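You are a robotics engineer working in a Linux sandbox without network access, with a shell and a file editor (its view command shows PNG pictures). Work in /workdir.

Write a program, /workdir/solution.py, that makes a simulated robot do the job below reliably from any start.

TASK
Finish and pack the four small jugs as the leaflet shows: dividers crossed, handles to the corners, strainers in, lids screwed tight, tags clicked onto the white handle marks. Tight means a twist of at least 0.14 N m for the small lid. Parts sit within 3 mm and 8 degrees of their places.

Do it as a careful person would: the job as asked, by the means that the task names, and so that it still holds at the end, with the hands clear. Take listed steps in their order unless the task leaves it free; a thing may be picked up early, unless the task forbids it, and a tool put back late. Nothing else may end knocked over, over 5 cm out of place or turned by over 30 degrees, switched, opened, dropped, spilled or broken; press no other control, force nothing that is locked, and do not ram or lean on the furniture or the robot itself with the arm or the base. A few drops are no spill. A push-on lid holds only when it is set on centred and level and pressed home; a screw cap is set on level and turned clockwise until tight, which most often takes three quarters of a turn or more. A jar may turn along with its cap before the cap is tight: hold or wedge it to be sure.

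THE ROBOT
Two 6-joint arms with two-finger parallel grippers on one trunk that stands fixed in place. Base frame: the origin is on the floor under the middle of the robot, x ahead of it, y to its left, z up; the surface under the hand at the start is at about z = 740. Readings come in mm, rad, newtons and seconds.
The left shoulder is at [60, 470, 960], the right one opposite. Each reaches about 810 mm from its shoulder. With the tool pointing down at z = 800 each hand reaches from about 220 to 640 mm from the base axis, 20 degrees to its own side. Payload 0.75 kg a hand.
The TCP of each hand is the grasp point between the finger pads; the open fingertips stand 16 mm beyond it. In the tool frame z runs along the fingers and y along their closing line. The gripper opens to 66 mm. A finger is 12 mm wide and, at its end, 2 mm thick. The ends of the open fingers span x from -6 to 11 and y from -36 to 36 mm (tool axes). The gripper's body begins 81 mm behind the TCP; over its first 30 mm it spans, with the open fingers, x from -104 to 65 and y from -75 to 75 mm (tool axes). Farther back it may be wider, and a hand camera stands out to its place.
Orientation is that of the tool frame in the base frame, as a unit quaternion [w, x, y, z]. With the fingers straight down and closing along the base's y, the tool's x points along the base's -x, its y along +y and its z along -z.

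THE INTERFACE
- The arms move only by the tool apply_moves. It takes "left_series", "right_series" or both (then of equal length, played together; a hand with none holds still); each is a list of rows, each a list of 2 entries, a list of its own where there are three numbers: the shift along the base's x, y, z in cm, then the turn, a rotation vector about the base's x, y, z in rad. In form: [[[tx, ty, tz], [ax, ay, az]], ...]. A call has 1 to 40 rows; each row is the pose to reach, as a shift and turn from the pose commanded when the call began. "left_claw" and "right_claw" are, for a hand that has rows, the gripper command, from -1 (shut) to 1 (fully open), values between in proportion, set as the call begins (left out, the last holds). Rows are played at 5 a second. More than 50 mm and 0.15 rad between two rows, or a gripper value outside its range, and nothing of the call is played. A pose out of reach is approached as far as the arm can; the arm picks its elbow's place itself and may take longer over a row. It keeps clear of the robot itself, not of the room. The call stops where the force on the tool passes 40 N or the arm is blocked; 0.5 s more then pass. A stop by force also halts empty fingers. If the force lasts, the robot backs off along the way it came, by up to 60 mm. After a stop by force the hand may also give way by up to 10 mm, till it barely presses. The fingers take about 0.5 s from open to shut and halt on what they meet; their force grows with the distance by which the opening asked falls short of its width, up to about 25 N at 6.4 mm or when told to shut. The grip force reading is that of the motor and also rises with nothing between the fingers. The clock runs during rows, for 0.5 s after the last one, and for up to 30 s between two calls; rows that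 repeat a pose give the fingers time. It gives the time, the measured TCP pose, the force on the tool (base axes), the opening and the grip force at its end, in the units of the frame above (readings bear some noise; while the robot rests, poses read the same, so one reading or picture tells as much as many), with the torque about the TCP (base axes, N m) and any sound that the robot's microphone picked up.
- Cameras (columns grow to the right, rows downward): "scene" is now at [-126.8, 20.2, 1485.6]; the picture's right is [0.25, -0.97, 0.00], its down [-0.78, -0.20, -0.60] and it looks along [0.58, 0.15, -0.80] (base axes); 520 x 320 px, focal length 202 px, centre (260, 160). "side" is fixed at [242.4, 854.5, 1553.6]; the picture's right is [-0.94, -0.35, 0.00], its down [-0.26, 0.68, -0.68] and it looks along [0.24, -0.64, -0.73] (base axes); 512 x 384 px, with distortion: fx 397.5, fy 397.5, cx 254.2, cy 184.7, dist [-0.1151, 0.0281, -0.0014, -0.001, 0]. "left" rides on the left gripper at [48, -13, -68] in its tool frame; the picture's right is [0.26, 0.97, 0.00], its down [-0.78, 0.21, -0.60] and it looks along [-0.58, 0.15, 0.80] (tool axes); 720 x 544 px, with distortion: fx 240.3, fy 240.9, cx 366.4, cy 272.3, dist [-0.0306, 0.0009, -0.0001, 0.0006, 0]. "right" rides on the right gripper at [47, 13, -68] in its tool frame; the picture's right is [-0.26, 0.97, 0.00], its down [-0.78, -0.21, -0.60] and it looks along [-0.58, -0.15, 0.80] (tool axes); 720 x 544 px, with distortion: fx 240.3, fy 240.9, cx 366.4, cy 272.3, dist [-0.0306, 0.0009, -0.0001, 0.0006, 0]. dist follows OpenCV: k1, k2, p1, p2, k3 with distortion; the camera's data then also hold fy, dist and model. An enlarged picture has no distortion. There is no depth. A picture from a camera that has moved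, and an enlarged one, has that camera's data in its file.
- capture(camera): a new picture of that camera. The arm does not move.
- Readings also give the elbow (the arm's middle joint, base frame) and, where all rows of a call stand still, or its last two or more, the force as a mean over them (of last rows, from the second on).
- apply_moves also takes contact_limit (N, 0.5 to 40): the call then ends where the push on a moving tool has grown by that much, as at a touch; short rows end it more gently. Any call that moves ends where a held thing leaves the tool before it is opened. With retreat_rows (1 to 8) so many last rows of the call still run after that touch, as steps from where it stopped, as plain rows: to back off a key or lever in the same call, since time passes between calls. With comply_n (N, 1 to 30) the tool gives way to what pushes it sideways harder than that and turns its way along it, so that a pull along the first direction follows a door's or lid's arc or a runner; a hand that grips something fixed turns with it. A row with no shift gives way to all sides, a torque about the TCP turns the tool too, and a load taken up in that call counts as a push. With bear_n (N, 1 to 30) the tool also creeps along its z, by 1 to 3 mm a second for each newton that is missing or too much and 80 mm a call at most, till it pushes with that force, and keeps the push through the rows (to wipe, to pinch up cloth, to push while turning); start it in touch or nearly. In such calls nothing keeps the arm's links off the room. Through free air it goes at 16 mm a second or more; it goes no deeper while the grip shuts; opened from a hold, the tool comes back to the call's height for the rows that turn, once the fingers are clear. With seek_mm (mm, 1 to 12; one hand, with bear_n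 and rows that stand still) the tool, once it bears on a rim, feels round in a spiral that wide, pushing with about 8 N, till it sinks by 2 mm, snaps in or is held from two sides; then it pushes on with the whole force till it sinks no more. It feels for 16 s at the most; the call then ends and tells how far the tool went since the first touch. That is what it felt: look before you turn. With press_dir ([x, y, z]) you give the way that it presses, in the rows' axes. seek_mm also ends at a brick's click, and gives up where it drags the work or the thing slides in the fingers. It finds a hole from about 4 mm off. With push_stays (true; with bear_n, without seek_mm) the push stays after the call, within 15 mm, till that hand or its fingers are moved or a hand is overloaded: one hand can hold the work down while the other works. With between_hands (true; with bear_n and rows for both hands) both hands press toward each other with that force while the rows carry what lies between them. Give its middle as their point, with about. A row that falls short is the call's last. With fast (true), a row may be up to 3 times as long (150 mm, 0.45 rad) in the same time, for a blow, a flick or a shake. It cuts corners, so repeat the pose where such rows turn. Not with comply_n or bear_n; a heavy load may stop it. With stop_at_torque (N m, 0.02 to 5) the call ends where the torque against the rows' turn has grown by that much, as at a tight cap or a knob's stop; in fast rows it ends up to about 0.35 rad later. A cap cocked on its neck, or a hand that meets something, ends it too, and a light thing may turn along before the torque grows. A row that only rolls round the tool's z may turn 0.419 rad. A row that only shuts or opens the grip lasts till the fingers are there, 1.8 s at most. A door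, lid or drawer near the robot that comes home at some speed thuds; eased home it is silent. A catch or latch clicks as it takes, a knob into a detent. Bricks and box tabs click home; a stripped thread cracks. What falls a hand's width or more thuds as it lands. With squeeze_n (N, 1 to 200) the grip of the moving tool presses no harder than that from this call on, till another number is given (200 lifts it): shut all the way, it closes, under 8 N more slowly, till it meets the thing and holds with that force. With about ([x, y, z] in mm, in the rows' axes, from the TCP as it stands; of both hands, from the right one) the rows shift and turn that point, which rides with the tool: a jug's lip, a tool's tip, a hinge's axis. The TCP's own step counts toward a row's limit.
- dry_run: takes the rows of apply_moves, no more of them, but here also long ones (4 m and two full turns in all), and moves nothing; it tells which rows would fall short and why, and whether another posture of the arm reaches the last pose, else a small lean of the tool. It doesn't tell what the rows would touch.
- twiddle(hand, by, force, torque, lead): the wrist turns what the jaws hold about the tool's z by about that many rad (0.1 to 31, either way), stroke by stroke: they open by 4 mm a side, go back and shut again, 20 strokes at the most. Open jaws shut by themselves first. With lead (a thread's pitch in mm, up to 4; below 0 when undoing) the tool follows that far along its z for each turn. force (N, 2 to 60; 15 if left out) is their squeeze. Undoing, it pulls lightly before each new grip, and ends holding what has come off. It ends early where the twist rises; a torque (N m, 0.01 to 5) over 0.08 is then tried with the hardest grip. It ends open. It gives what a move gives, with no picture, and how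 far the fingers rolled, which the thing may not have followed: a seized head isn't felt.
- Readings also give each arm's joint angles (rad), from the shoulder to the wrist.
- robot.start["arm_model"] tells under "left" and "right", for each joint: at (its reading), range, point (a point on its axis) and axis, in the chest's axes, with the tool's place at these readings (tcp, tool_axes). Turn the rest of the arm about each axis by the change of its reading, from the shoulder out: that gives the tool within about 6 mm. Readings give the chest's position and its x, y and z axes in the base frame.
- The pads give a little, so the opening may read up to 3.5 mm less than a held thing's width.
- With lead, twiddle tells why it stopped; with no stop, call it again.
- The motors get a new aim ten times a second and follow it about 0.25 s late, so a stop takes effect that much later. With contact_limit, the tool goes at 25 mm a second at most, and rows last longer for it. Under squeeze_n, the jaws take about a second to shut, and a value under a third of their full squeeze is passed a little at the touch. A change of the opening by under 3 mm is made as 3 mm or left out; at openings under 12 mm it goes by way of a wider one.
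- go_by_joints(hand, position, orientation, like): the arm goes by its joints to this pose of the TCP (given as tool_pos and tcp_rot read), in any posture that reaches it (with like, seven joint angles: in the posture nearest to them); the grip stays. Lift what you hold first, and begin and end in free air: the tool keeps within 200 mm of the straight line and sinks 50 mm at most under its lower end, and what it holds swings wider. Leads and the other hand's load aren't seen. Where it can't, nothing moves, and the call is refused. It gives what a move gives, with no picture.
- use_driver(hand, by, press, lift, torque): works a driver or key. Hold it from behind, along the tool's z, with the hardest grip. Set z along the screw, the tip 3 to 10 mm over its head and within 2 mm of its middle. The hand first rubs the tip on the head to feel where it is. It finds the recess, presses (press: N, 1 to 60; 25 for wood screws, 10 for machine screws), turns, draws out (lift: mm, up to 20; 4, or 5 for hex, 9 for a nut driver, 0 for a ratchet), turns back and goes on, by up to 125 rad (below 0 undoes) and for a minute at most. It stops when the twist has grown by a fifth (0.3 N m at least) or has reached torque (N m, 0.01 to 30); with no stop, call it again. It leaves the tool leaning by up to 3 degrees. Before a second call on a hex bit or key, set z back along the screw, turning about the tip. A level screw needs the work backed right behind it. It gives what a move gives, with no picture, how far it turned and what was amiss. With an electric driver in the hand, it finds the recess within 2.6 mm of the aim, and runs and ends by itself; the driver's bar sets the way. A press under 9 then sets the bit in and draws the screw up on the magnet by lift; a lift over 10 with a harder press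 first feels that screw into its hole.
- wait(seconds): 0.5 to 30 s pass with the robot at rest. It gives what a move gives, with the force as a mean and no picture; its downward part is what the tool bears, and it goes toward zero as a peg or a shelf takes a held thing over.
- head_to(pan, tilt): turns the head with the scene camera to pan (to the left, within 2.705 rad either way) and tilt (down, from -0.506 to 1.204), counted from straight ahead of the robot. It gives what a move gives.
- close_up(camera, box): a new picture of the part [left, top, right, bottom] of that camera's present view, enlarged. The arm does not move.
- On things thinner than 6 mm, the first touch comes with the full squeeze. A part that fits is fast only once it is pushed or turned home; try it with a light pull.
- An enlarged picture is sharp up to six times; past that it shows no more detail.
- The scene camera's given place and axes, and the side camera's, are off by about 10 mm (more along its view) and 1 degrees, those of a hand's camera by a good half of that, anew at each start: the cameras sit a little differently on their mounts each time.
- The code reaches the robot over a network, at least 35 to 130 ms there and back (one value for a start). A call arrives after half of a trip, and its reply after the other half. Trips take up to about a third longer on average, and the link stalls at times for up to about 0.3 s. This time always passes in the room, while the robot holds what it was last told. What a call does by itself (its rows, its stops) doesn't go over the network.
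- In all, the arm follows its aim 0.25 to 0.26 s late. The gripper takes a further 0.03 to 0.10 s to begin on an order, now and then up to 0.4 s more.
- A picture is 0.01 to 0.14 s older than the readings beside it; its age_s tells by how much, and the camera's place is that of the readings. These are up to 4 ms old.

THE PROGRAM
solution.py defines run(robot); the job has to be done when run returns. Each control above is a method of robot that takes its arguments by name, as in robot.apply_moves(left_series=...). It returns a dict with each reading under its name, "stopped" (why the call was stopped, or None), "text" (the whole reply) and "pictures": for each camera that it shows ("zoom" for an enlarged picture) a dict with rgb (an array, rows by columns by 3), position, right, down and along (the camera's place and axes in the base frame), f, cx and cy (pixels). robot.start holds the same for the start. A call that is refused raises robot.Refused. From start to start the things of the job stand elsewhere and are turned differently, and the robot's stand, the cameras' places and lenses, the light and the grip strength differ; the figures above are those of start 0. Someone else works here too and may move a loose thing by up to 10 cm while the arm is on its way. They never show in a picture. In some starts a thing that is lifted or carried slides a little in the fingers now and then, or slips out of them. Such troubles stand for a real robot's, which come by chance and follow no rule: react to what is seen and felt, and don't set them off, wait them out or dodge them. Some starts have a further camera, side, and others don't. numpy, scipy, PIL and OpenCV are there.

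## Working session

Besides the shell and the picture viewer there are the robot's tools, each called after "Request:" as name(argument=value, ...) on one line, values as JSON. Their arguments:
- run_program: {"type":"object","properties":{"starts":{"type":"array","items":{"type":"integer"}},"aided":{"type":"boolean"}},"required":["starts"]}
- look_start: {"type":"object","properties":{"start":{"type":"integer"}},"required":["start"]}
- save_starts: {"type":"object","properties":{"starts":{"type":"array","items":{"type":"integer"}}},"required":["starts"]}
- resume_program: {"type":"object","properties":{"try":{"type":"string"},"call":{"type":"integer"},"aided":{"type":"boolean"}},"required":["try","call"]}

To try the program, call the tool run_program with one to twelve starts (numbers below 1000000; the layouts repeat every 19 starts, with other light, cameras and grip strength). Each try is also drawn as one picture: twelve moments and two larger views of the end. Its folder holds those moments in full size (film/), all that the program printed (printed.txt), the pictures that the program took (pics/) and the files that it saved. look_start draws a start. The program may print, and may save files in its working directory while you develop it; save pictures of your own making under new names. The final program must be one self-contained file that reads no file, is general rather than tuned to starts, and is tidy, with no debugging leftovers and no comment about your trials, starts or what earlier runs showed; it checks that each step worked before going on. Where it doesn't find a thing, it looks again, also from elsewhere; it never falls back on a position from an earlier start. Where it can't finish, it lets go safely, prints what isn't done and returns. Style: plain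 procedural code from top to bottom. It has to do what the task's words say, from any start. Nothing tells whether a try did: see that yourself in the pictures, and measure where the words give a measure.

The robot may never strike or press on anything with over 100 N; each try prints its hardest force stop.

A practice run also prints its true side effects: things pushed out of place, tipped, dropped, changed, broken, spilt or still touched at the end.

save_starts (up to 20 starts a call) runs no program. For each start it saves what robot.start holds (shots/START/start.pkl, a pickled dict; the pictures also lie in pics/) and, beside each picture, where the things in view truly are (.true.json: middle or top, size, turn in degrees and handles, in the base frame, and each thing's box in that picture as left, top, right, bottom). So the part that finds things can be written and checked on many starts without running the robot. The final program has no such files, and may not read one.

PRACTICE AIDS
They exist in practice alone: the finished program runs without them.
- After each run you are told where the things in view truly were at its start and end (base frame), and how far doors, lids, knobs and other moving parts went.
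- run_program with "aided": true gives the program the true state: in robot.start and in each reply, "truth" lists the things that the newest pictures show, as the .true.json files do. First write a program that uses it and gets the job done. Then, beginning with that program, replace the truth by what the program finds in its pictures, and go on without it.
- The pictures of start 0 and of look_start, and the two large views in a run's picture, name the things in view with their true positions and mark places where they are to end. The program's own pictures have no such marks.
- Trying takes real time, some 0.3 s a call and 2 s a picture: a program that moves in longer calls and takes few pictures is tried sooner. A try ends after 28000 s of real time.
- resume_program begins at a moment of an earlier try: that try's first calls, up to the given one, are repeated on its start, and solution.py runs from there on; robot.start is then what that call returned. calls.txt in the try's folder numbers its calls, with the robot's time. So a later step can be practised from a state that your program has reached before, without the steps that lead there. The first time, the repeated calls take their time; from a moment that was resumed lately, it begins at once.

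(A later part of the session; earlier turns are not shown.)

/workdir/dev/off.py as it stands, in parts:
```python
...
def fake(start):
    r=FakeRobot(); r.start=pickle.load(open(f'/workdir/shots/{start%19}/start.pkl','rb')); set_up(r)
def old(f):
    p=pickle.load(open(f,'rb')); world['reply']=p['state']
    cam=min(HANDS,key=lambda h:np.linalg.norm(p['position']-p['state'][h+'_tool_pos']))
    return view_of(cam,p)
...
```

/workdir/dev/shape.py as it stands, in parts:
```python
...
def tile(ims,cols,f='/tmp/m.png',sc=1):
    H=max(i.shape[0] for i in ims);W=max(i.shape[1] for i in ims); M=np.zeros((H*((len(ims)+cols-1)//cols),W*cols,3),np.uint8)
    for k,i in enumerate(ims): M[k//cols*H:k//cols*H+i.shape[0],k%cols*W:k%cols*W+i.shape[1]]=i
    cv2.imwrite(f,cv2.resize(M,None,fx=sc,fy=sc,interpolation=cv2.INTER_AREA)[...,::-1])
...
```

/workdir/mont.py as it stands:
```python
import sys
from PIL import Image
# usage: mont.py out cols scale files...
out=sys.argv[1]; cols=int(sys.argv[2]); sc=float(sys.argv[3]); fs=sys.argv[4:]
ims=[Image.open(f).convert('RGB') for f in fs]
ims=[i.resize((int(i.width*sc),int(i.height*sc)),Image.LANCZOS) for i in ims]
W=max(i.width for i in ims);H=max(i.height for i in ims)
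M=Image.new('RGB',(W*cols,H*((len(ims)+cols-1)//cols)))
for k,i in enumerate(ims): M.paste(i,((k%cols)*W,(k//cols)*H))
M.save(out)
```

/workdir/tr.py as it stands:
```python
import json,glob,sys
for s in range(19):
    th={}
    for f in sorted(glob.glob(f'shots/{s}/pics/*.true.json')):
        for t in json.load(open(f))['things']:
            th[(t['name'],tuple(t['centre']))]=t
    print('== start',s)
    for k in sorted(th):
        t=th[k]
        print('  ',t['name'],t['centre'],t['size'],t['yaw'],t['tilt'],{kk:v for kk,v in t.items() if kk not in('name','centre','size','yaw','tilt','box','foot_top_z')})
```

```bash
cd /workdir && cat src/20_camera.py src/30_edges.py
```

```text
# ---------------------------------------------------------------- pictures

def given_pose(picture):
    """The camera's pose as the robot tells it: x to the right, y down, z along the view."""
    pose = shift(*picture["position"])
    axes = np.c_[picture["right"], picture["down"], picture["along"]]
    pose[:3, :3] = Rotation.from_matrix(axes).as_matrix()
    return pose


def project(view, points, pose=None):
    """Pixels of points in the base frame; nan for those behind or far beside the camera."""
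    seen = carry(inverse(view["pose"] if pose is None else pose), points)
    flat = seen[..., :2] / np.maximum(seen[..., 2:], 1e-6)
    square = np.minimum((flat ** 2).sum(-1, keepdims=True), 10.0)
    k1, k2, p1, p2, _ = view["dist"]
    bent = (flat * (1 + k1 * square + k2 * square ** 2 + 2 * flat @ [[p2], [p1]]) + square * [p2, p1])
    return np.where(square < 6, bent * view["focus"] + view["centre"], np.nan)


def sight(view, pixels):
    """Directions of pixels in the camera's own axes."""
    flat = (np.asarray(pixels, float).reshape(-1, 2) - view["centre"]) / view["focus"]
    flat = cv2.undistortPoints(flat[:, None], np.eye(3), view["dist"])[:, 0]
    return unit(np.c_[flat, np.ones(len(flat))])


def at_height(view, pixels, z):
    """The points at a height that the pixels show."""
    rays = sight(view, pixels) @ view["pose"][:3, :3].T
    eye = view["pose"][:3, 3]
    return eye + rays * (z - eye[2]) / np.minimum(rays[:, 2:], -1e-3)


def view_of(camera, picture):
    """A picture with the true pose of its camera."""
    view = {"camera": camera, "rgb": picture["rgb"],
            "focus": np.array([picture["f"], picture.get("fy", picture["f"])]),
            "centre": np.array([picture["cx"], picture["cy"]]) - 0.5,
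            "dist": np.array(picture.get("dist", np.zeros(5)), float)}
    view["tools"] = {hand: tool(hand) for hand in HANDS}
    view["gaps"] = {hand: gap(hand) for hand in HANDS}
    if camera in HANDS:
        view["joints"] = read_joints(camera)
        view["pose"] = view["tools"][camera] @ world[camera]["mount"]
    else:
        view["pose"] = given_pose(picture) @ world.get("head error", np.eye(4))
    view["given"] = given_pose(picture)  # DBG
    keep(view)  # DBG
    return view


def look(camera):
    return view_of(camera, world["robot"].capture(camera=camera)["pictures"][camera])


# ---------------------------------------------------------------- calibration of the arms

def spots(view):
    """Distinct spots of a hand camera's picture, away from the dark fingers."""
    dark = (cv2.blur(view["rgb"], (5, 5)).max(2) < 60).astype(np.uint8)
    dark = cv2.dilate(cv2.morphologyEx(dark, cv2.MORPH_OPEN, np.ones((7, 7))), np.ones((13, 13)))
    grey = cv2.cvtColor(view["rgb"], cv2.COLOR_RGB2GRAY)
    finder = cv2.SIFT_create(1200, contrastThreshold=0.015, enable_precise_upscale=True)
    points, marks = finder.detectAndCompute(grey, 1 - dark)
    return (sight(view, [point.pt for point in points]), np.array([point.size for point in points]),
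            np.sqrt(marks / marks.sum(1, keepdims=True)))


def matched_rays(views):
    """Pairs of rays that show the same spot in two views, with the views' numbers and a weight."""
    found = [spots(view) for view in views]
    pairs = []
    for (i, (rays_a, size_a, marks_a)), (j, (rays_b, size_b, marks_b)) in itertools.combinations(enumerate(found), 2):
        unlike = 1 - marks_a @ marks_b.T
        best, two = unlike.argmin(1), np.partition(unlike, 1, axis=1)
        good = two[:, 0] < 0.6 * two[:, 1]
        if views[i]["camera"] == views[j]["camera"]:
            good &= np.linalg.norm(rays_a - rays_b[best], axis=1) > 0.015
        if good.sum() < 12:
            continue
        a, b = rays_a[good], rays_b[best[good]]
        agree = cv2.findEssentialMat(a[:, :2] / a[:, 2:], b[:, :2] / b[:, 2:], np.eye(3), cv2.RANSAC, 0.99, 0.005)[1]
        if agree is not None and agree.sum() >= 12:
            size = np.maximum(size_a[good], size_b[best[good]])
            pairs.append((i, j, *(x[agree[:, 0] > 0] for x in (a, b, 1 / np.maximum(1, size / 5)))))
    return pairs


def adjust_arms(views):
    """Finds each joint's zero and each hand camera's mount, so that matched rays meet."""
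    pairs = matched_rays(views)
    spread = np.r_[np.tile([1.5, 1.5, 1.5, 3, 1.5, 0.01, 6, 6, 6, 1.5, 1.5, 3], 2), np.full(6 * len(views), 0.06)]
    errors = np.zeros(len(spread))
    for blur in np.maximum(0.08 * 0.7 ** np.arange(22), 0.0025):
        poses, slopes = [], []
        for k, view in enumerate(views):
            hand = view["camera"]
            own, jitter = 12 * HANDS.index(hand), 24 + 6 * k
            joints = view["joints"] + np.radians(errors[own:own + 6] + errors[jitter:jitter + 6])
            held = chain(hand, joints)[2]
            pose = held @ nudged(world[hand]["mount"], errors[own + 6:own + 12])
            slope = np.zeros((6, len(errors)))
            slope[:, own:own + 6] = slope[:, jitter:jitter + 6] = np.radians(jacobian(hand, joints, pose[:3, 3]))
            slope[:3, own + 6:own + 9] = held[:3, :3]
            slope[3:, own + 9:own + 12] = np.radians(held[:3, :3])
            poses.append(pose)
            slopes.append(slope)
        normal, pull, fitting = np.diag(spread ** -2.0), errors / spread ** 2, 0
        for i, j, a, b, trust in pairs:
            a, b = a @ poses[i][:3, :3].T, b @ poses[j][:3, :3].T
            base = poses[j][:3, 3] - poses[i][:3, 3]
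            across, by_a, by_b = np.cross(a, b), np.cross(base, a), np.cross(b, base)
            scale = np.sqrt((by_a ** 2 + by_b ** 2).sum(1)) / trust
            miss = across @ base / scale
            across -= np.outer(across @ base, base) / (base @ base)
            slope = np.c_[-across, np.cross(a, by_b), across, np.cross(b, by_a)] / scale[:, None]
            weight = 0.3 / (blur * (1 + (miss / blur) ** 2)) ** 2
            both = np.r_[slopes[i], slopes[j]]
            normal += both.T @ (slope.T * weight @ slope) @ both
            pull += both.T @ (slope.T @ (weight * miss))
            fitting += np.sum(np.abs(miss) < blur)
        errors -= np.linalg.solve(normal, pull)
    trace("arms", fitting, sum(len(p[2]) for p in pairs), errors[:24], errors[24:].std())  # DBG
    world["cov"] = np.linalg.inv(normal)[:24, :24]  # DBG
    return errors[:24].reshape(2, 12), fitting


# ---------------------------------------------------------------- fitting outlines to pictures

# For each kind of edge, the ways in which the colour inside may differ from that outside.
BRIGHTER, YELLOWER, GREYER = (0.58, 0.58, 0.58), (0.15, 0.65, -0.75), (-0.75, 0.45, 0.48)
DARKER, REDDER, BLUER = (-0.58, -0.58, -0.58), (0.8, -0.45, -0.4), (-0.1, -0.6, 0.8)
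EDGE_KINDS = {"dark": (DARKER, DARKER), "bright": (BRIGHTER, BRIGHTER), "card": (YELLOWER, YELLOWER),
              "card top": (BRIGHTER, YELLOWER), "grey": (GREYER, GREYER), "grey top": (BRIGHTER, GREYER),
              "pink": ((0.8, 0.4, 0.45), BLUER), "red": (REDDER, REDDER), "any": (BRIGHTER, DARKER)}


def edge(points, along, outward, kind):
    """Rows of an outline: point, direction, the way out of the thing, and the two colour steps."""
    points = np.atleast_2d(points)
    return np.column_stack([np.broadcast_to(part, points.shape)
                            for part in (points, along, outward, *EDGE_KINDS[kind])])


def segment(start, end, outward, kind, spacing):
    start, end = np.array(start, float), np.array(end, float)
    count = max(1, int(round(np.linalg.norm(end - start) / spacing)))
    return edge(start + np.outer((np.arange(count) + 0.5) / count, end - start), unit(end - start), outward, kind)


def radial(degrees):
    angles = np.radians(np.atleast_1d(degrees))
    return np.column_stack([np.cos(angles), np.sin(angles), 0 * angles])


def circle(radius, z, degrees, kind, outward=(1, 0)):
    """Points of a level circle; outward is given as its radial and upward part."""
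    out = radial(degrees)
    return edge(radius * out + z * UP, np.cross(UP, out), outward[0] * out + outward[1] * UP, kind)


def flanks(profile, eye, kind, spacing):
    """The two side outlines of a turned shape, given as (z, radius) pairs."""
    profile = np.array(profile, float)
    z = np.arange(profile[0, 0] + spacing / 2, profile[-1, 0], spacing)
    radius = np.interp(z, *profile.T)
    slope = (np.interp(z + 1, *profile.T) - np.interp(z - 1, *profile.T)) / 2
    cosine = (radius + slope * (eye[2] - z)) / max(np.hypot(*eye[:2]), 1e-3)
    shown = np.abs(cosine) < 0.97
    z, radius, slope = z[shown, None], radius[shown, None], slope[shown, None]
    rows = []
    for side in (1, -1):
        out = radial(np.degrees(np.arctan2(eye[1], eye[0]) + side * np.arccos(cosine[shown])))
        points, normal = radius * out + z * UP, out - slope * UP
        rows.append(edge(points, unit(np.cross(normal, points - eye)), normal, kind))
    return np.concatenate(rows)


def moved(pose, rows):
    return np.column_stack([carry(pose, rows[:, :3]), rows[:, 3:6] @ pose[:3, :3].T,
                            rows[:, 6:9] @ pose[:3, :3].T, rows[:, 9:]])


def blocked(solids, eye, points):
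    """Which lines of sight meet a solid: a box (low corner, high corner) or a drum (radius, low z, high z)."""
    way = points - eye
    way = np.where(np.abs(way) < 1e-6, 1e-6, way)
    end = 1 - 1.0 / np.linalg.norm(way, axis=1)
    hit = np.zeros(len(points), bool)
    for solid in solids:
        if len(solid) == 2:
            crossings = (np.array(solid)[:, None] - eye) / way
            enter, leave = crossings.min(0).max(1), crossings.max(0).min(1)
        else:
            levels = (np.array(solid[1:])[:, None] - eye[2]) / way[:, 2]
            square, half = (way[:, :2] ** 2).sum(1), way[:, :2] @ eye[:2]
            root = np.sqrt(np.maximum(half ** 2 - square * (eye[:2] @ eye[:2] - solid[0] ** 2), 0))
            enter = np.maximum(levels.min(0), (-half - root) / square)
            leave = np.minimum(levels.max(0), (-half + root) / square)
        hit |= np.maximum(enter, 0) < np.minimum(leave, end) - 1e-6
    return hit


def pose_in(view, thing):
    """Where a thing was when the picture was taken; a held thing rides with its hand."""
    for hand in HANDS:
        if world[hand]["held"] is thing:
            return view["tools"][hand] @ thing["grasp"]
    return thing["pose"]


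def in_sight(view, thing, pose, points):
    """Which points of a thing are in the picture, and hidden neither by things nor by the fingers."""
    eye = view["pose"][:3, 3]
    pixels = project(view, points)
    shown = ((pixels > 4) & (pixels < np.array(view["rgb"].shape[1::-1]) - 5)).all(1)
    others = [(other["kind"], pose_in(view, other)) for other in world["things"] if other is not thing]
    for kind, place in others + [(thing["kind"], pose)]:
        back = inverse(place)
        shown &= ~blocked(SOLIDS[kind], carry(back, eye), carry(back, points))
    for hand in HANDS if thing["kind"] != "fingers" else ():
        back = inverse(view["tools"][hand])
        shown &= ~blocked(hand_solids(view["gaps"][hand], hand != view["camera"]), carry(back, eye), carry(back, points))
    return shown


def drawn(view, thing, pose):
    """The part of a thing's outline that shows in a view, in the thing's own frame."""
    eye = carry(inverse(pose), view["pose"][:3, 3])
    rows = finger_outline(view["gaps"][view["camera"]]) if thing["kind"] == "fingers" else OUTLINES[thing["kind"]](eye)
    return rows[in_sight(view, thing, pose, carry(pose, rows[:, :3]))]


def in_picture(view, rows):
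    """Pixels of an outline, and the directions in the picture that lead out of the thing."""
    pixels = project(view, rows[:, :3])
    along = unit(project(view, rows[:, :3] + 0.2 * rows[:, 3:6]) - pixels)
    across = along[:, ::-1] * [1, -1]
    outward = project(view, rows[:, :3] + 0.2 * rows[:, 6:9]) - pixels
    return pixels, across * np.where((across * outward).sum(1, keepdims=True) < 0, -1, 1)


def colour_slopes(view, blur):
    """How the colours change to the right and downward, relative to the brightness around."""
    if ("slopes", blur) not in view:
        rgb = view["rgb"].astype(np.float32)
        level = cv2.GaussianBlur(rgb.mean(2), (0, 0), 6 + 2 * blur)[..., None] + 40
        rgb = cv2.GaussianBlur(rgb, (0, 0), blur)
        view["slopes", blur] = [cv2.Sobel(rgb, -1, dx, 1 - dx) * ((0.6 + blur) / 4) / level for dx in (1, 0)]
    return view["slopes", blur]


def edge_strength(view, pixels, across, rows, blur):
    """For pixels (outline point, trial, 2), the size of a colour step of the right kind and direction."""
    where = np.nan_to_num(pixels, nan=-9).astype(np.float32)
    right, down = (cv2.remap(slope, where, None, cv2.INTER_LINEAR) for slope in colour_slopes(view, blur))
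    x, y = across[..., :1].astype(np.float32), across[..., 1:].astype(np.float32)
    step, sideways = -(right * x + down * y), right * y - down * x
    size = np.sqrt((step ** 2).sum(-1))
    kind = (step @ rows[:, 9:].reshape(-1, 2, 3).transpose(0, 2, 1).astype(np.float32)).max(-1)
    straight = size ** 2 / (size ** 2 + (sideways ** 2).sum(-1) + 1e-5)
    return size, np.clip(5 * (kind / (size + 1e-4) - 0.1), 0, 1) * straight ** 2


def nearest_edges(view, rows, reach):
    """For each outline point, how far out (pixels) the best fitting edge lies, and how sure that is."""
    pixels, across = in_picture(view, rows)
    offsets = np.arange(-np.ceil(reach) - 1, np.ceil(reach) + 1.1, 0.5)
    size, fitting = edge_strength(view, pixels[:, None] + offsets[:, None] * across[:, None], across[:, None], rows, 0.8)
    peak = (size[:, 2:-2] >= size[:, 1:-3]) & (size[:, 2:-2] > size[:, 3:-1])
    sure = (fitting * np.clip((size - 0.02) / (size + 0.05), 0, 1))[:, 2:-2] * peak
    best = (sure * np.exp(-(offsets[2:-2] / reach) ** 2)).argmax(1)
    each = np.arange(len(rows))
    before, at, after = (size[each, best + k] for k in (0, 2, 4))
    finer = np.clip(0.5 * (before - after) / np.minimum(before - 2 * at + after, -1e-6), -0.5, 0.5)
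    return pixels, across, offsets[best + 2] + finer, sure[each, best]


def fit(views, thing, spread, reach=4.0):
    """Fits a thing's pose to the edges in the views.

    spread: how unsure its shift (mm) and turn (degrees) are; reach: how far to look for edges (mm).
    Gives the nudge, its information matrix and the share of the outline that was found.
    """
    prior = np.diag(np.array(spread, float) ** -2)
    nudge = np.zeros(6)
    for share in (1, 1, 0.7, 0.5, 0.35, 0.25, 0.2, 0.2):
        matches = []
        for view in views:
            pose = nudged(pose_in(view, thing), nudge)
            rows = drawn(view, thing, pose)
            if len(rows) > 3:
                scale = view["focus"][0] / np.median(np.linalg.norm(carry(pose, rows[:, :3]) - view["pose"][:3, 3], axis=1))
                near = max(reach * share * scale, 1.5, 0.6 * scale)
                pixels, across, offset, sure = nearest_edges(view, moved(pose, rows), near)
                steps = [project(view, carry(nudged(pose, 0.1 * one), rows[:, :3])) for one in np.eye(6)]
                slope = np.nan_to_num(np.column_stack([((step - pixels) * across).sum(1) / 0.1 for step in steps]))
                matches.append(np.column_stack([slope, offset, sure, np.full((len(rows), 2), (near, max(0.5, 0.25 * scale)))]))
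        if not matches:
            return np.zeros(6), 0 * prior, 0.0
        slope, (offset, sure, near, noise) = np.concatenate(matches)[:, :6], np.concatenate(matches)[:, 6:].T
        change = np.zeros(6)
        for narrowing in (1, 0.6, 0.4, 0.4):
            weight = 0.3 * sure / noise ** 2 / (1 + ((offset - slope @ change) / (narrowing * near)) ** 2) ** 2
            information = slope.T * weight @ slope
            change = np.linalg.solve(information + prior, slope.T @ (weight * offset) - prior @ nudge)
        nudge += change
    found = (sure > 0.15) & (np.abs(offset - slope @ change) < 0.7 * near)
    trace("fit", thing["kind"], [v.get("n") for v in views], nudge, "sd", np.sqrt(np.diag(np.linalg.inv(information + prior))), "found %d/%d" % (found.sum(), len(found)))  # DBG
    return nudge, information, found.sum() / max(len(found), 15)


def scores(view, thing, pose, shifts, blur):
    """How well the outline fits when the pose is shifted by each of the shifts."""
    rows = moved(pose, drawn(view, thing, pose))
    if len(rows) < 8:
        return np.zeros(len(shifts))
    rows = rows[::len(rows) // 100 + 1]
    across = in_picture(view, rows)[1]
    size, fitting = edge_strength(view, project(view, rows[:, None, :3] + shifts), across[:, None], rows, blur)
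    return (fitting * size / (size + 0.12)).sum(0) / max(len(rows), 20)


def search(views, thing, reach, yaws=(0,), step=1.5):
    """The nudge within reach (mm) and the given turns that fits a thing's outline best, and its score."""
    grid = np.arange(-np.ceil(reach / step), np.ceil(reach / step) + 1) * step
    shifts = np.array([(x, y, 0) for x in grid for y in grid if np.hypot(x, y) <= reach + step / 2])
    best = (np.zeros(6), -1.0)
    for yaw in yaws:
        total = 0
        for view in views:
            pose = pose_in(view, thing) @ turn("z", yaw)
            scale = view["focus"][0] / np.linalg.norm(pose[:3, 3] - view["pose"][:3, 3])
            total = total + scores(view, thing, pose, shifts, max(0.8, round(0.4 * step * scale)))
        total = total / len(views) * (1 - 0.1 * (shifts ** 2).sum(1) / reach ** 2)
        if total.max() > best[1]:
            best = (np.r_[shifts[total.argmax()], 0, 0, yaw], total.max())
    trace("search", thing["kind"], best[0], float(best[1]))  # DBG
    return best
```

```bash
cd /workdir && cat dev/fing.py dev/off.py dev/dbg.py dev/shape.py dev/t1.py
```

```text
exec(open('dev/off.py').read()); exec(open('dev/shape.py').read())
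V=[];M=[]
for st in (10,11,12,13):
    fake(st)
    for h in HANDS:
        V.append([old(f'runs/007_start{st}/{h}_{c}z.pkl') for c in (1,0.2,-0.6)]); M.append(world[h]['mount'].copy())
def model(s,g):
    t,a1,b1,a3,b3,y0=s; rows=[]
    for side in(1,-1):
        m=np.array([1,side,1]); y=g/2+y0
        for st,d,L,out in (((6,y+t,16),(a1,b1,-1),25,(0.3,1,0.3)),((-6,y,16),(a3,b3,-1),25,(-1,-1,0)),((6,y,16),(-1,0,0),12,(0,-1,1))):
            k=np.linspace(1,L-1,12)[:,None]; rows.append(edge((np.array(st)+k*np.array(d))*m,unit(np.array(d,float))*m,np.array(out)*m,'dark'))
    return np.concatenate(rows)
v=V[0][0]; v['pose']=M[0]
pts=np.array([(98.6,158.6),(107,161),(106,219),(551,260),(543,259),(519,307)]); P=np.array([(6,-34.3,16),(6,-33,16),(-6,-33,16),(6,34.3,16),(6,33,16),(-6,33,16)])
r=least_squares(lambda x:np.r_[(project(v,P,nudged(M[0],x))-pts).ravel(),x/[6,6,6,1,1,2]],np.zeros(6)); print(r.x,r.fun)
s0=np.array([1.3,0.15,0.45,-0.1,0.05,0])
items=[]; x0=[s0]
for k,vs in enumerate(V):
    # coarse search of the mount
    best=(0,None)
    for v in vs: v['pose']=M[k]
    sh=np.array([(x,y,z) for x in np.arange(-12,12,.5) for y in np.arange(-14,14,.5) for z in np.arange(-12,12,1.)]); tot=0
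    for v in vs[:2]:
        rows=model(s0,v['gaps']['left']).reshape(6,12,15)[:,:6:2].reshape(-1,15)
        tot=tot+np.concatenate([(lambda q:(q[1]*q[0]/(q[0]+.1)).sum(0))(edge_strength(v,project(v,rows[:,None,:3]-s),in_picture(v,rows)[1][:,None],rows,3)) for s in np.array_split(sh,4)])
    x0.append(np.r_[sh[tot.argmax()],0,0,0]); 
    for v in vs:
        v['pose']=np.eye(4)
        items.append((v,(lambda x,k=k,v=v:moved(inverse(nudged(M[k],x[6+6*k:12+6*k])),model(x[:6],v['gaps']['left']))),(lambda r,x,v=v:((project(v,r[:,:3])>5)&(project(v,r[:,:3])<[714,538])).all(1)),list(range(6))+list(range(6+6*k,12+6*k))))
x0=np.concatenate(x0)
x,sd=shapefit(items,x0,[1,.2,.2,.2,.2,.5]+[6,6,6,1,1,2]*8,[30,30,20,20,15,10,10,6,6,4,3,3])
print(x.reshape(-1,6)); print(sd.reshape(-1,6)[:3]); print(x[:6].round(3).tolist(),x.reshape(-1,6)[1:].mean(0))
tile([overlay(items[i][0],[items[i][1](x)]) for i in (0,2,15,16)],2,sc=0.8)
# offline access to the sources
import glob,pickle,sys,os
os.environ.setdefault('OMP_NUM_THREADS','1'); os.environ.setdefault('OPENBLAS_NUM_THREADS','1')
exec(compile(''.join(open(f).read() for f in sorted(glob.glob('/workdir/src/*.py')))+open('/workdir/dev/dbg.py').read(),'all','exec'))
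_log['off']='print'
np.set_printoptions(suppress=True,linewidth=200,precision=2)
class FakeRobot: pass
def fake(start):
    r=FakeRobot(); r.start=pickle.load(open(f'/workdir/shots/{start%19}/start.pkl','rb')); set_up(r)
def old(f):
    p=pickle.load(open(f,'rb')); world['reply']=p['state']
    cam=min(HANDS,key=lambda h:np.linalg.norm(p['position']-p['state'][h+'_tool_pos']))
    return view_of(cam,p)
def loadv(run,n):
    d=pickle.load(open(f'{run}/v{n:03d}.pkl','rb')); world.update(d['world']); world['reply']=d['reply']
    v=d['view']; v['rgb']=cv2.imdecode(v['rgb'],1); return v


import pickle as _pickle, time as _time
_log = {"n": 0, "f": None, "t0": _time.time()}
def _fmt(a):
    if isinstance(a, np.ndarray): return np.array2string(a, precision=2, suppress_small=True, max_line_width=250).replace("\n", "")
    if isinstance(a, float): return "%.2f" % a
    return str(a)
def trace(*a):
    if _log.get("off"):
        if _log["off"] == "print": print(*map(_fmt, a))
        return
    if _log["f"] is None: _log["f"] = open("log.txt", "w")
    r = world["reply"]
    if a[0] == "play":
        h = a[1]; _log["calls"] = _log.get("calls", 0) + 1
        extra = [l for l in r["text"].split("\n") if not l.startswith(("t:", "left", "right", "chest", "head"))]
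        a = a + ("at", tool(h)[:3, 3], "lag", between(world[h]["aim"], read_pose(h)), "F", r[h + "_ft_force"], "M", r[h + "_moment"], "gap", gap(h), r[h + "_gripper_force"], extra or "")
    _log["f"].write("%.1f " % r.get("t", -1) + " ".join(map(_fmt, a)) + "\n"); _log["f"].flush()
def keep(view):
    if _log.get("off"): return
    _log["n"] += 1; view["n"] = _log["n"]
    st = {k: world[k] for k in world if k not in ("robot", "reply", "cov")}
    _pickle.dump({"view": dict(view, rgb=cv2.imencode(".png", view["rgb"])[1]), "world": st, "reply": {k: v for k, v in world["reply"].items() if k not in ("pictures", "arm_model")}}, open("v%03d.pkl" % _log["n"], "wb"))
    trace("view", _log["n"], view["camera"])
from scipy.optimize import least_squares
def overlay(view,rowsets,f=None,scale=1,reach=None):
    im=cv2.resize(view['rgb'],None,fx=scale,fy=scale,interpolation=cv2.INTER_CUBIC)
    for rows in rowsets:
        if len(rows)==0: continue
        for p in project(view,rows[:,:3]):
            if np.isfinite(p).all(): cv2.circle(im,tuple(int(v) for v in ((p+0.5)*scale-0.5)*16),16,(0,255,0),-1,cv2.LINE_AA,4)
    if f: cv2.imwrite(f,im[...,::-1])
    return im
def show(view,things=None,f=None,scale=1):
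    return overlay(view,[moved(pose_in(view,t),drawn(view,t,pose_in(view,t))) for t in (things or world['things'])],f,scale)
def tile(ims,cols,f='/tmp/m.png',sc=1):
    H=max(i.shape[0] for i in ims);W=max(i.shape[1] for i in ims); M=np.zeros((H*((len(ims)+cols-1)//cols),W*cols,3),np.uint8)
    for k,i in enumerate(ims): M[k//cols*H:k//cols*H+i.shape[0],k%cols*W:k%cols*W+i.shape[1]]=i
    cv2.imwrite(f,cv2.resize(M,None,fx=sc,fy=sc,interpolation=cv2.INTER_AREA)[...,::-1])
def shapefit(items,x0,sd,reaches):
    """items: list of (view, fn(x)->rows in base frame with constant count, visible fn(rows))"""
    x=np.array(x0,float); sd=np.array(sd,float)
    for reach in reaches:
        A=np.diag(sd**-2); b=-(x-x0)/sd**2; tot=[]
        for view,fn,vis,idx in items:
            rows=fn(x); ok=vis(rows,x); r=rows[ok]
            if len(r)<3: continue
            px,ac,off,sure=nearest_edges(view,r,reach); J=np.zeros((len(r),len(x)))
            for k in idx:
                d=x.copy(); d[k]+=sd[k]*1e-3; J[:,k]=((project(view,fn(d)[ok][:,:3])-px)*ac).sum(1)/(sd[k]*1e-3)
            w=sure/(1+(off/(0.5*reach))**2)**2; A+=J.T*w@J; b+=J.T@(w*off); tot+=list(off[sure>0.2])
        x+=np.linalg.solve(A,b)
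    print('n',len(tot),'mad px',1.48*np.median(np.abs(tot))); return x,np.sqrt(np.diag(np.linalg.inv(A)))
exec(open('dev/off.py').read())
import time
for st in (3,8):
    fake(st); run=f'runs/005_start{st}'
    V={h:[old(f) for f in sorted(glob.glob(f'{run}/{h}*.pkl'))] for h in HANDS}
    D=pickle.load(open(run+'/sfm.pk','rb')); allv=V['left']+V['right']
    for sel in (slice(0,None,2),slice(0,None,4),slice(1,None,4),slice(2,None,4)):
        vs=V['left'][sel]+V['right'][sel]; t=time.time()
        e,n=adjust_arms(vs); print(len(vs),'time',time.time()-t,'sd',np.sqrt(np.diag(world['cov'])))
        P=np.array([chain(v['camera'],v['joints']+np.radians(e[HANDS.index(v['camera'])][:6]))[2]@nudged(world[v['camera']]['mount'],e[HANDS.index(v['camera'])][6:]) for v in allv])
        g=D['inl']>35; a=D['C'][g]-D['C'][g].mean(0); b=P[g,:3,3]-P[g,:3,3].mean(0)
        G=Rotation.align_vectors(b,a)[0].as_matrix(); s=np.sqrt((b**2).sum()/(a**2).sum())
        ang=np.degrees(Rotation.from_matrix(G@D['R'][g]@P[g,:3,:3].transpose(0,2,1)).as_rotvec())
        print('   pos rms',(s*a@G.T-b).std(0),'ang',ang.mean(0),ang.std(0),'gauge',s,np.degrees(Rotation.from_matrix(G).as_rotvec()),P[g,:3,3].mean(0)-D['C'][g].mean(0))
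```

```bash
cd /workdir && ls start0/pics runs/002_start0 runs/002_start0/pics runs/003_start0/pics runs/004_start0/pics | head -150; python tr.py | head -40
```

```text
runs/002_start0:
calls.txt
div.png
film
film.png
jugs.png
leaf.png
lids.png
pics
printed.txt
solution.py
tags.png

runs/002_start0/pics:
000_left.json
000_left.png
000_right.json
000_right.png
000_scene.json
000_scene.png
000_side.json
000_side.png
003_scene.json
003_scene.png
004_zoom.json
004_zoom.png
005_zoom.json
005_zoom.png
006_zoom.json
006_zoom.png
007_zoom.json
007_zoom.png
008_zoom.json
008_zoom.png

runs/003_start0/pics:
000_left.json
000_left.png
000_right.json
000_right.png
000_scene.json
000_scene.png
000_side.json
000_side.png
002_left.json
002_left.png
003_zoom.json
003_zoom.png
004_zoom.json
004_zoom.png
005_zoom.json
005_zoom.png
006_zoom.json
006_zoom.png
009_left.json
009_left.png
010_zoom.json
010_zoom.png
012_left.json
012_left.png
013_zoom.json
013_zoom.png
016_right.json
016_right.png
018_right.json
018_right.png
019_zoom.json
019_zoom.png
023_right.json
023_right.png

runs/004_start0/pics:
000_left.json
000_left.png
000_right.json
000_right.png
000_scene.json
000_scene.png
000_side.json
000_side.png
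003_left.json
003_left.png
004_zoom.json
004_zoom.png
007_left.json
007_left.png
008_zoom.json
008_zoom.png
010_left.json
010_left.png
011_zoom.json
011_zoom.png
017_right.json
017_right.png
018_zoom.json
018_zoom.png
020_right.json
020_right.png
021_zoom.json
021_zoom.png

start0/pics:
000_left.json
000_left.png
000_right.json
000_right.png
000_scene.json
000_scene.png
000_side.json
000_side.png
== start 0
   card divider [535.0, -90.0, 785.0] [240.0, 56.0, 90.0] -90.0 0 {}
   card divider [618.0, -72.0, 785.0] [240.0, 56.0, 90.0] -99.0 180 {}
   clip tag [460.0, -68.0, 780.0] [36.0, 21.0, 55.0] -90.0 0 {}
   clip tag [460.0, -14.0, 780.0] [36.0, 21.0, 55.0] -90.0 0 {}
   display carton [489.0, 194.0, 790.0] [251.0, 251.0, 100.0] -90.0 0 {}
   small jug [353.0, 533.0, 826.0] [128.0, 88.0, 172.0] -5.0 0 {}
   small jug [383.0, 412.0, 826.0] [128.0, 88.0, 172.0] -2.0 0 {}
   small jug [566.0, 418.0, 826.0] [128.0, 88.0, 172.0] 19.0 0 {}
   small jug [632.0, 583.0, 826.0] [128.0, 88.0, 172.0] -9.0 0 {}
   small lid [311.0, -52.0, 756.0] [73.0, 59.0, 32.0] 32.0 0 {}
   small lid [311.0, 36.0, 756.0] [73.0, 59.0, 32.0] 38.0 0 {}
   small lid [312.0, -141.0, 756.0] [73.0, 59.0, 32.0] 43.0 0 {}
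   tea strainer [404.0, 26.0, 767.0] [42.0, 42.0, 54.0] -86.0 0 {}
   tea strainer [407.0, -57.0, 767.0] [42.0, 42.0, 54.0] -103.0 0 {}
   tea strainer [412.0, -131.0, 767.0] [42.0, 42.0, 54.0] -92.0 0 {}
   tea strainer [515.0, -258.0, 767.0] [42.0, 42.0, 54.0] -88.0 0 {}
== start 1
   card divider [519.0, -61.0, 785.0] [240.0, 56.0, 90.0] -88.0 0 {}
   card divider [606.0, -98.0, 785.0] [240.0, 56.0, 90.0] -85.0 180 {}
   clip tag [460.0, -68.0, 780.0] [36.0, 21.0, 55.0] -90.0 0 {}
   clip tag [460.0, -14.0, 780.0] [36.0, 21.0, 55.0] -90.0 0 {}
   display carton [470.0, 215.0, 790.0] [251.0, 251.0, 100.0] -89.0 0 {}
   small jug [357.0, 587.0, 826.0] [128.0, 88.0, 172.0] 2.0 0 {}
   small jug [379.0, 427.0, 826.0] [128.0, 88.0, 172.0] 9.0 0 {}
   small jug [536.0, 600.0, 826.0] [128.0, 88.0, 172.0] -38.0 0 {}
   small jug [560.0, 432.0, 826.0] [128.0, 88.0, 172.0] -8.0 0 {}
   small lid [311.0, -52.0, 756.0] [73.0, 59.0, 32.0] 32.0 0 {}
   small lid [311.0, 36.0, 756.0] [73.0, 59.0, 32.0] 38.0 0 {}
   small lid [312.0, -141.0, 756.0] [73.0, 59.0, 32.0] 43.0 0 {}
   tea strainer [400.0, -129.0, 767.0] [42.0, 42.0, 54.0] -85.0 0 {}
   tea strainer [402.0, 40.0, 767.0] [42.0, 42.0, 54.0] -102.0 0 {}
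   tea strainer [404.0, -43.0, 767.0] [42.0, 42.0, 54.0] -83.0 0 {}
   tea strainer [407.0, -199.0, 767.0] [42.0, 42.0, 54.0] -100.0 0 {}
== start 2
   card divider [526.0, -91.0, 785.0] [240.0, 56.0, 90.0] -87.0 0 {}
   card divider [630.0, -89.0, 785.0] [240.0, 56.0, 90.0] -91.0 180 {}
   clip tag [460.0, -68.0, 780.0] [36.0, 21.0, 55.0] -90.0 0 {}
   clip tag [460.0, -14.0, 780.0] [36.0, 21.0, 55.0] -90.0 0 {}
   display carton [505.0, 190.0, 790.0] [251.0, 251.0, 100.0] -92.0 0 {}
```

View /workdir/start0/pics/000_side.png

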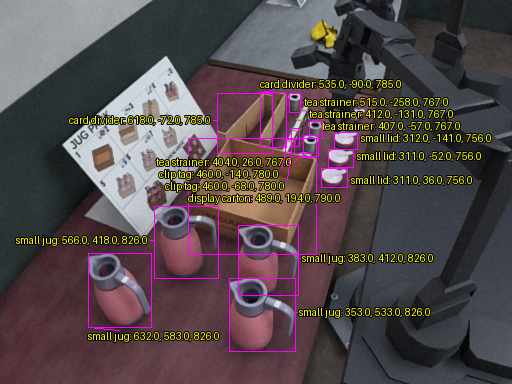

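```bash
cd /workdir && python mont.py /tmp/m1.png 2 0.9 runs/003_start0/pics/00{3,4,5,6}_zoom.png && python mont.py /tmp/m2.png 3 0.7 runs/003_start0/pics/01{0,3,9}_zoom.png runs/004_start0/pics/0{04,08,11,18,21}_zoom.png runs/003_start0/pics/023_right.png
```

```text
(no output)
```

View /tmp/m1.png

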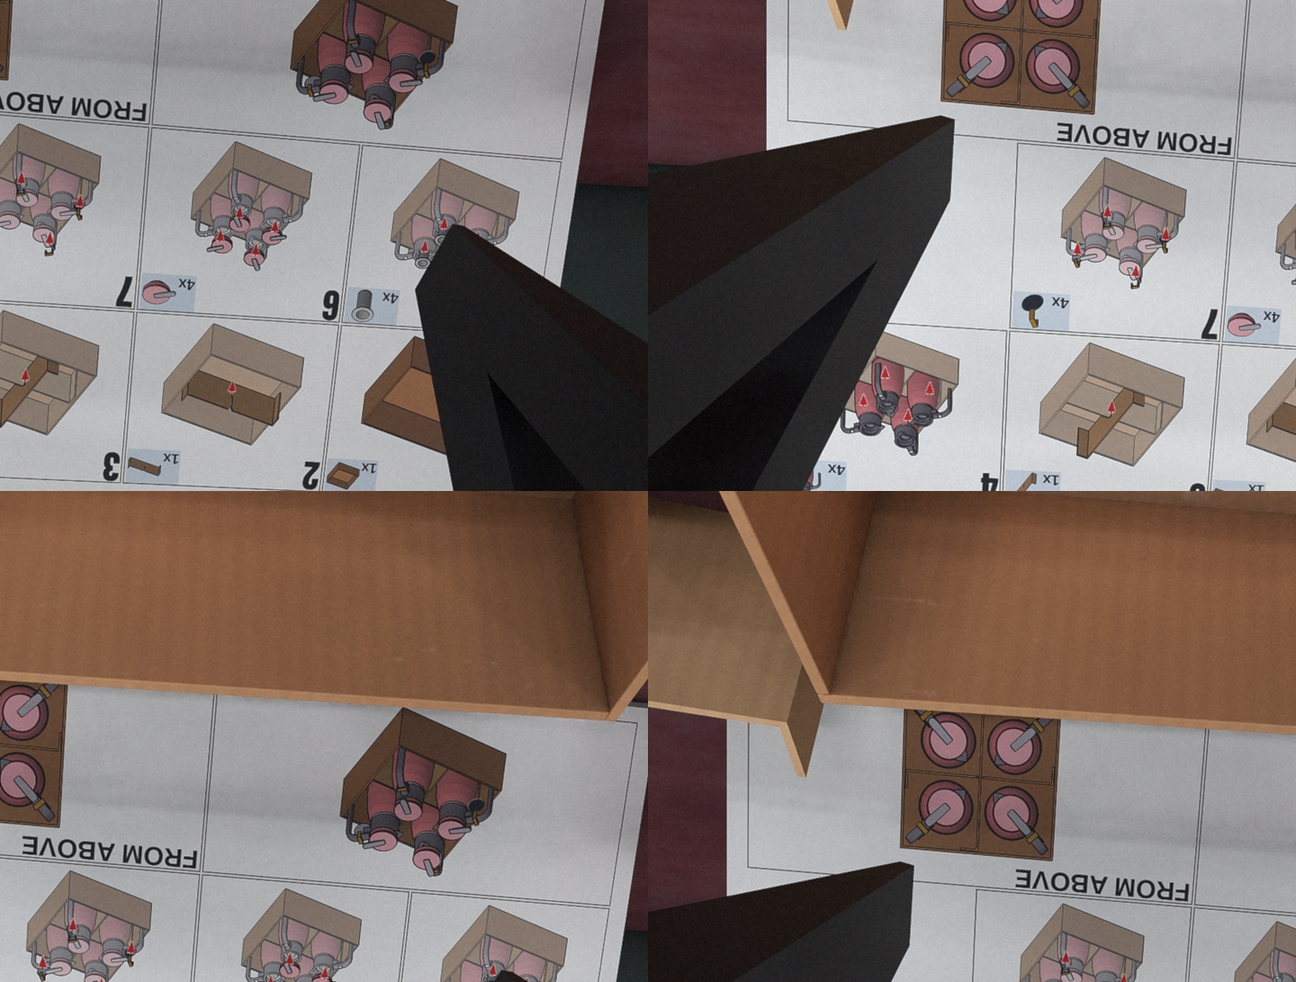

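View /tmp/m2.png

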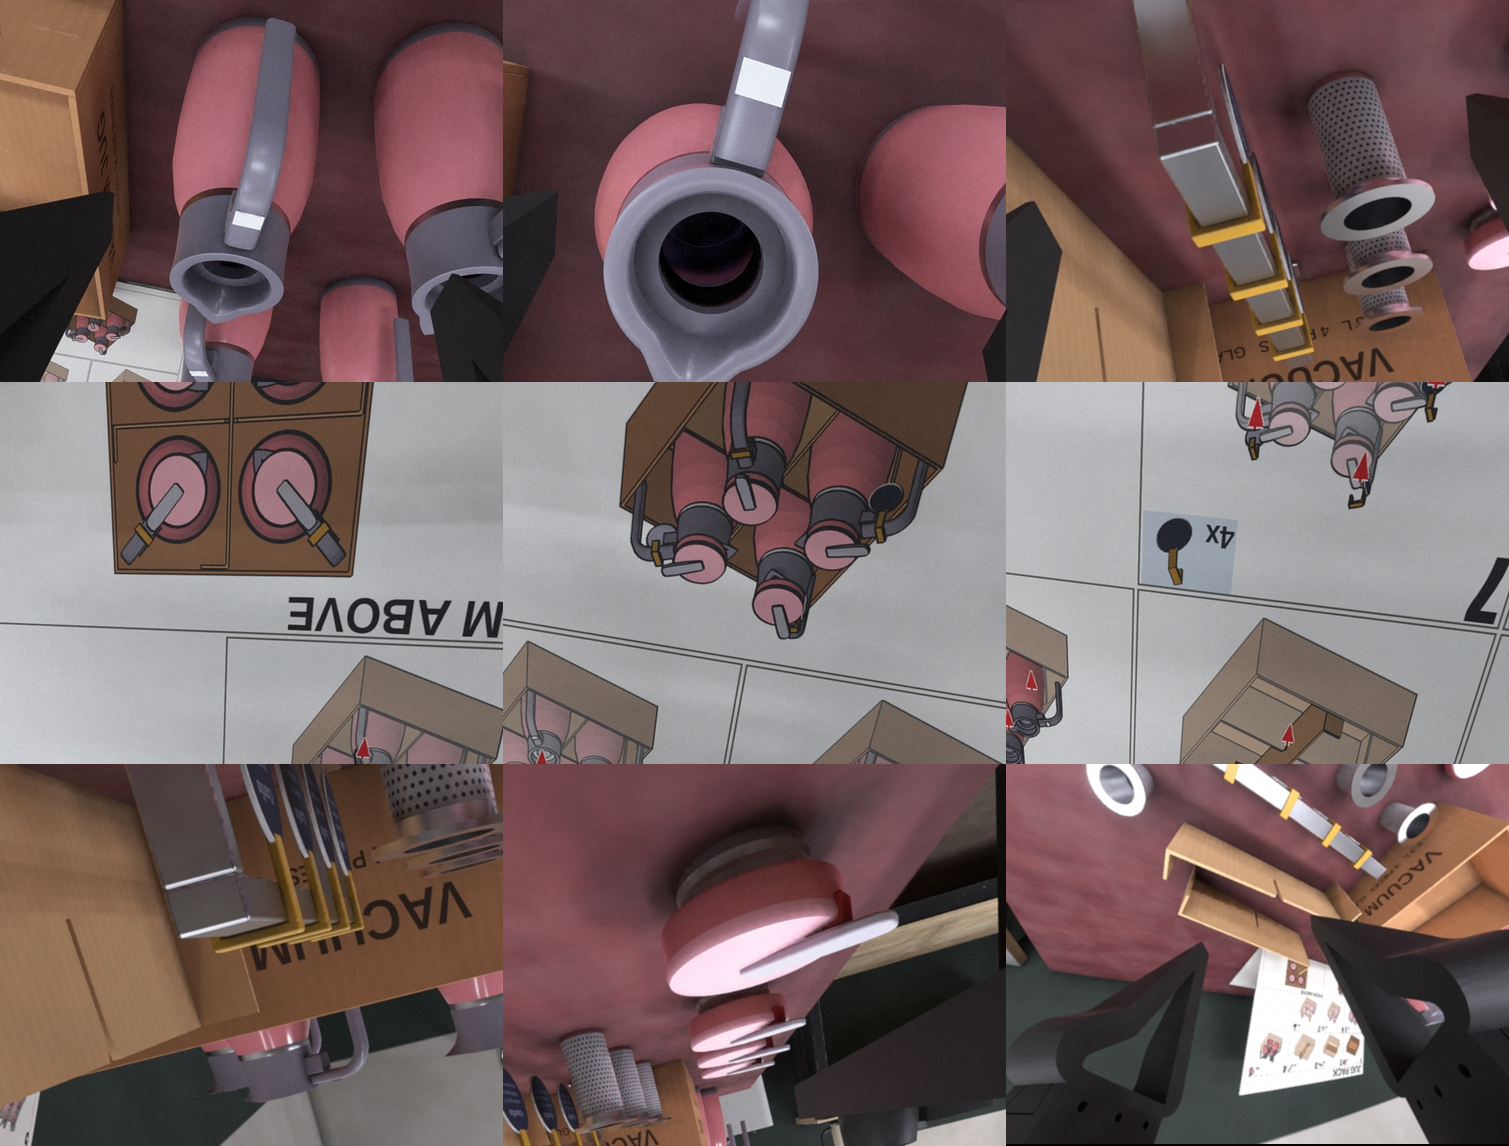

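```bash
cd /workdir && cat > /tmp/a.py <<'E'
exec(open('dev/off.py').read()); exec(open('dev/shape.py').read())
fake(10)
ims=[]
for h in HANDS:
  for c in ('1','0.2','-0.6','-1'):
    v=old(f'runs/007_start10/{h}_{c}z.pkl'); ims.append((255*(v['rgb']/255.)**0.6).astype(np.uint8)); print(h,c,v['focus'],v['centre'],v['gaps'],v['camera'])
tile(ims,4,sc=0.6)
ims=[]
for h in HANDS:
  for c in ('1','-0.6'):
    v=old(f'runs/007_start10/{h}_{c}.pkl'); ims.append((255*(v['rgb']/255.)**0.5).astype(np.uint8))
tile(ims,2,f='/tmp/m2.png',sc=1)
print(world['left']['mount'],world['right']['mount'])
E
python /tmp/a.py
```

```text
left 1 [712.3 712.3] [361.1 281. ] {'left': 66.1, 'right': 66.1} left
left 0.2 [712.3 712.3] [361.1 281. ] {'left': 39.9, 'right': 66.1} left
left -0.6 [712.3 712.3] [361.1 281. ] {'left': 12.9, 'right': 66.1} left
left -1 [712.3 712.3] [361.1 281. ] {'left': 0.0, 'right': 66.1} left
right 1 [712.3 712.3] [361.1 281. ] {'left': 65.8, 'right': 66.1} right
right 0.2 [712.3 712.3] [361.1 281. ] {'left': 65.8, 'right': 39.9} right
right -0.6 [712.3 712.3] [361.1 281. ] {'left': 65.8, 'right': 12.9} right
right -1 [712.3 712.3] [361.1 281. ] {'left': 65.8, 'right': 0.0} right
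[[  0.26  -0.78  -0.58  47.18]
 [  0.97   0.21   0.15 -13.28]
 [  0.    -0.6    0.8  -67.3 ]
 [  0.     0.     0.     1.  ]] [[ -0.26  -0.78  -0.58  46.85]
 [  0.97  -0.21  -0.15  12.69]
 [  0.    -0.6    0.8  -68.37]
 [  0.     0.     0.     1.  ]]
```

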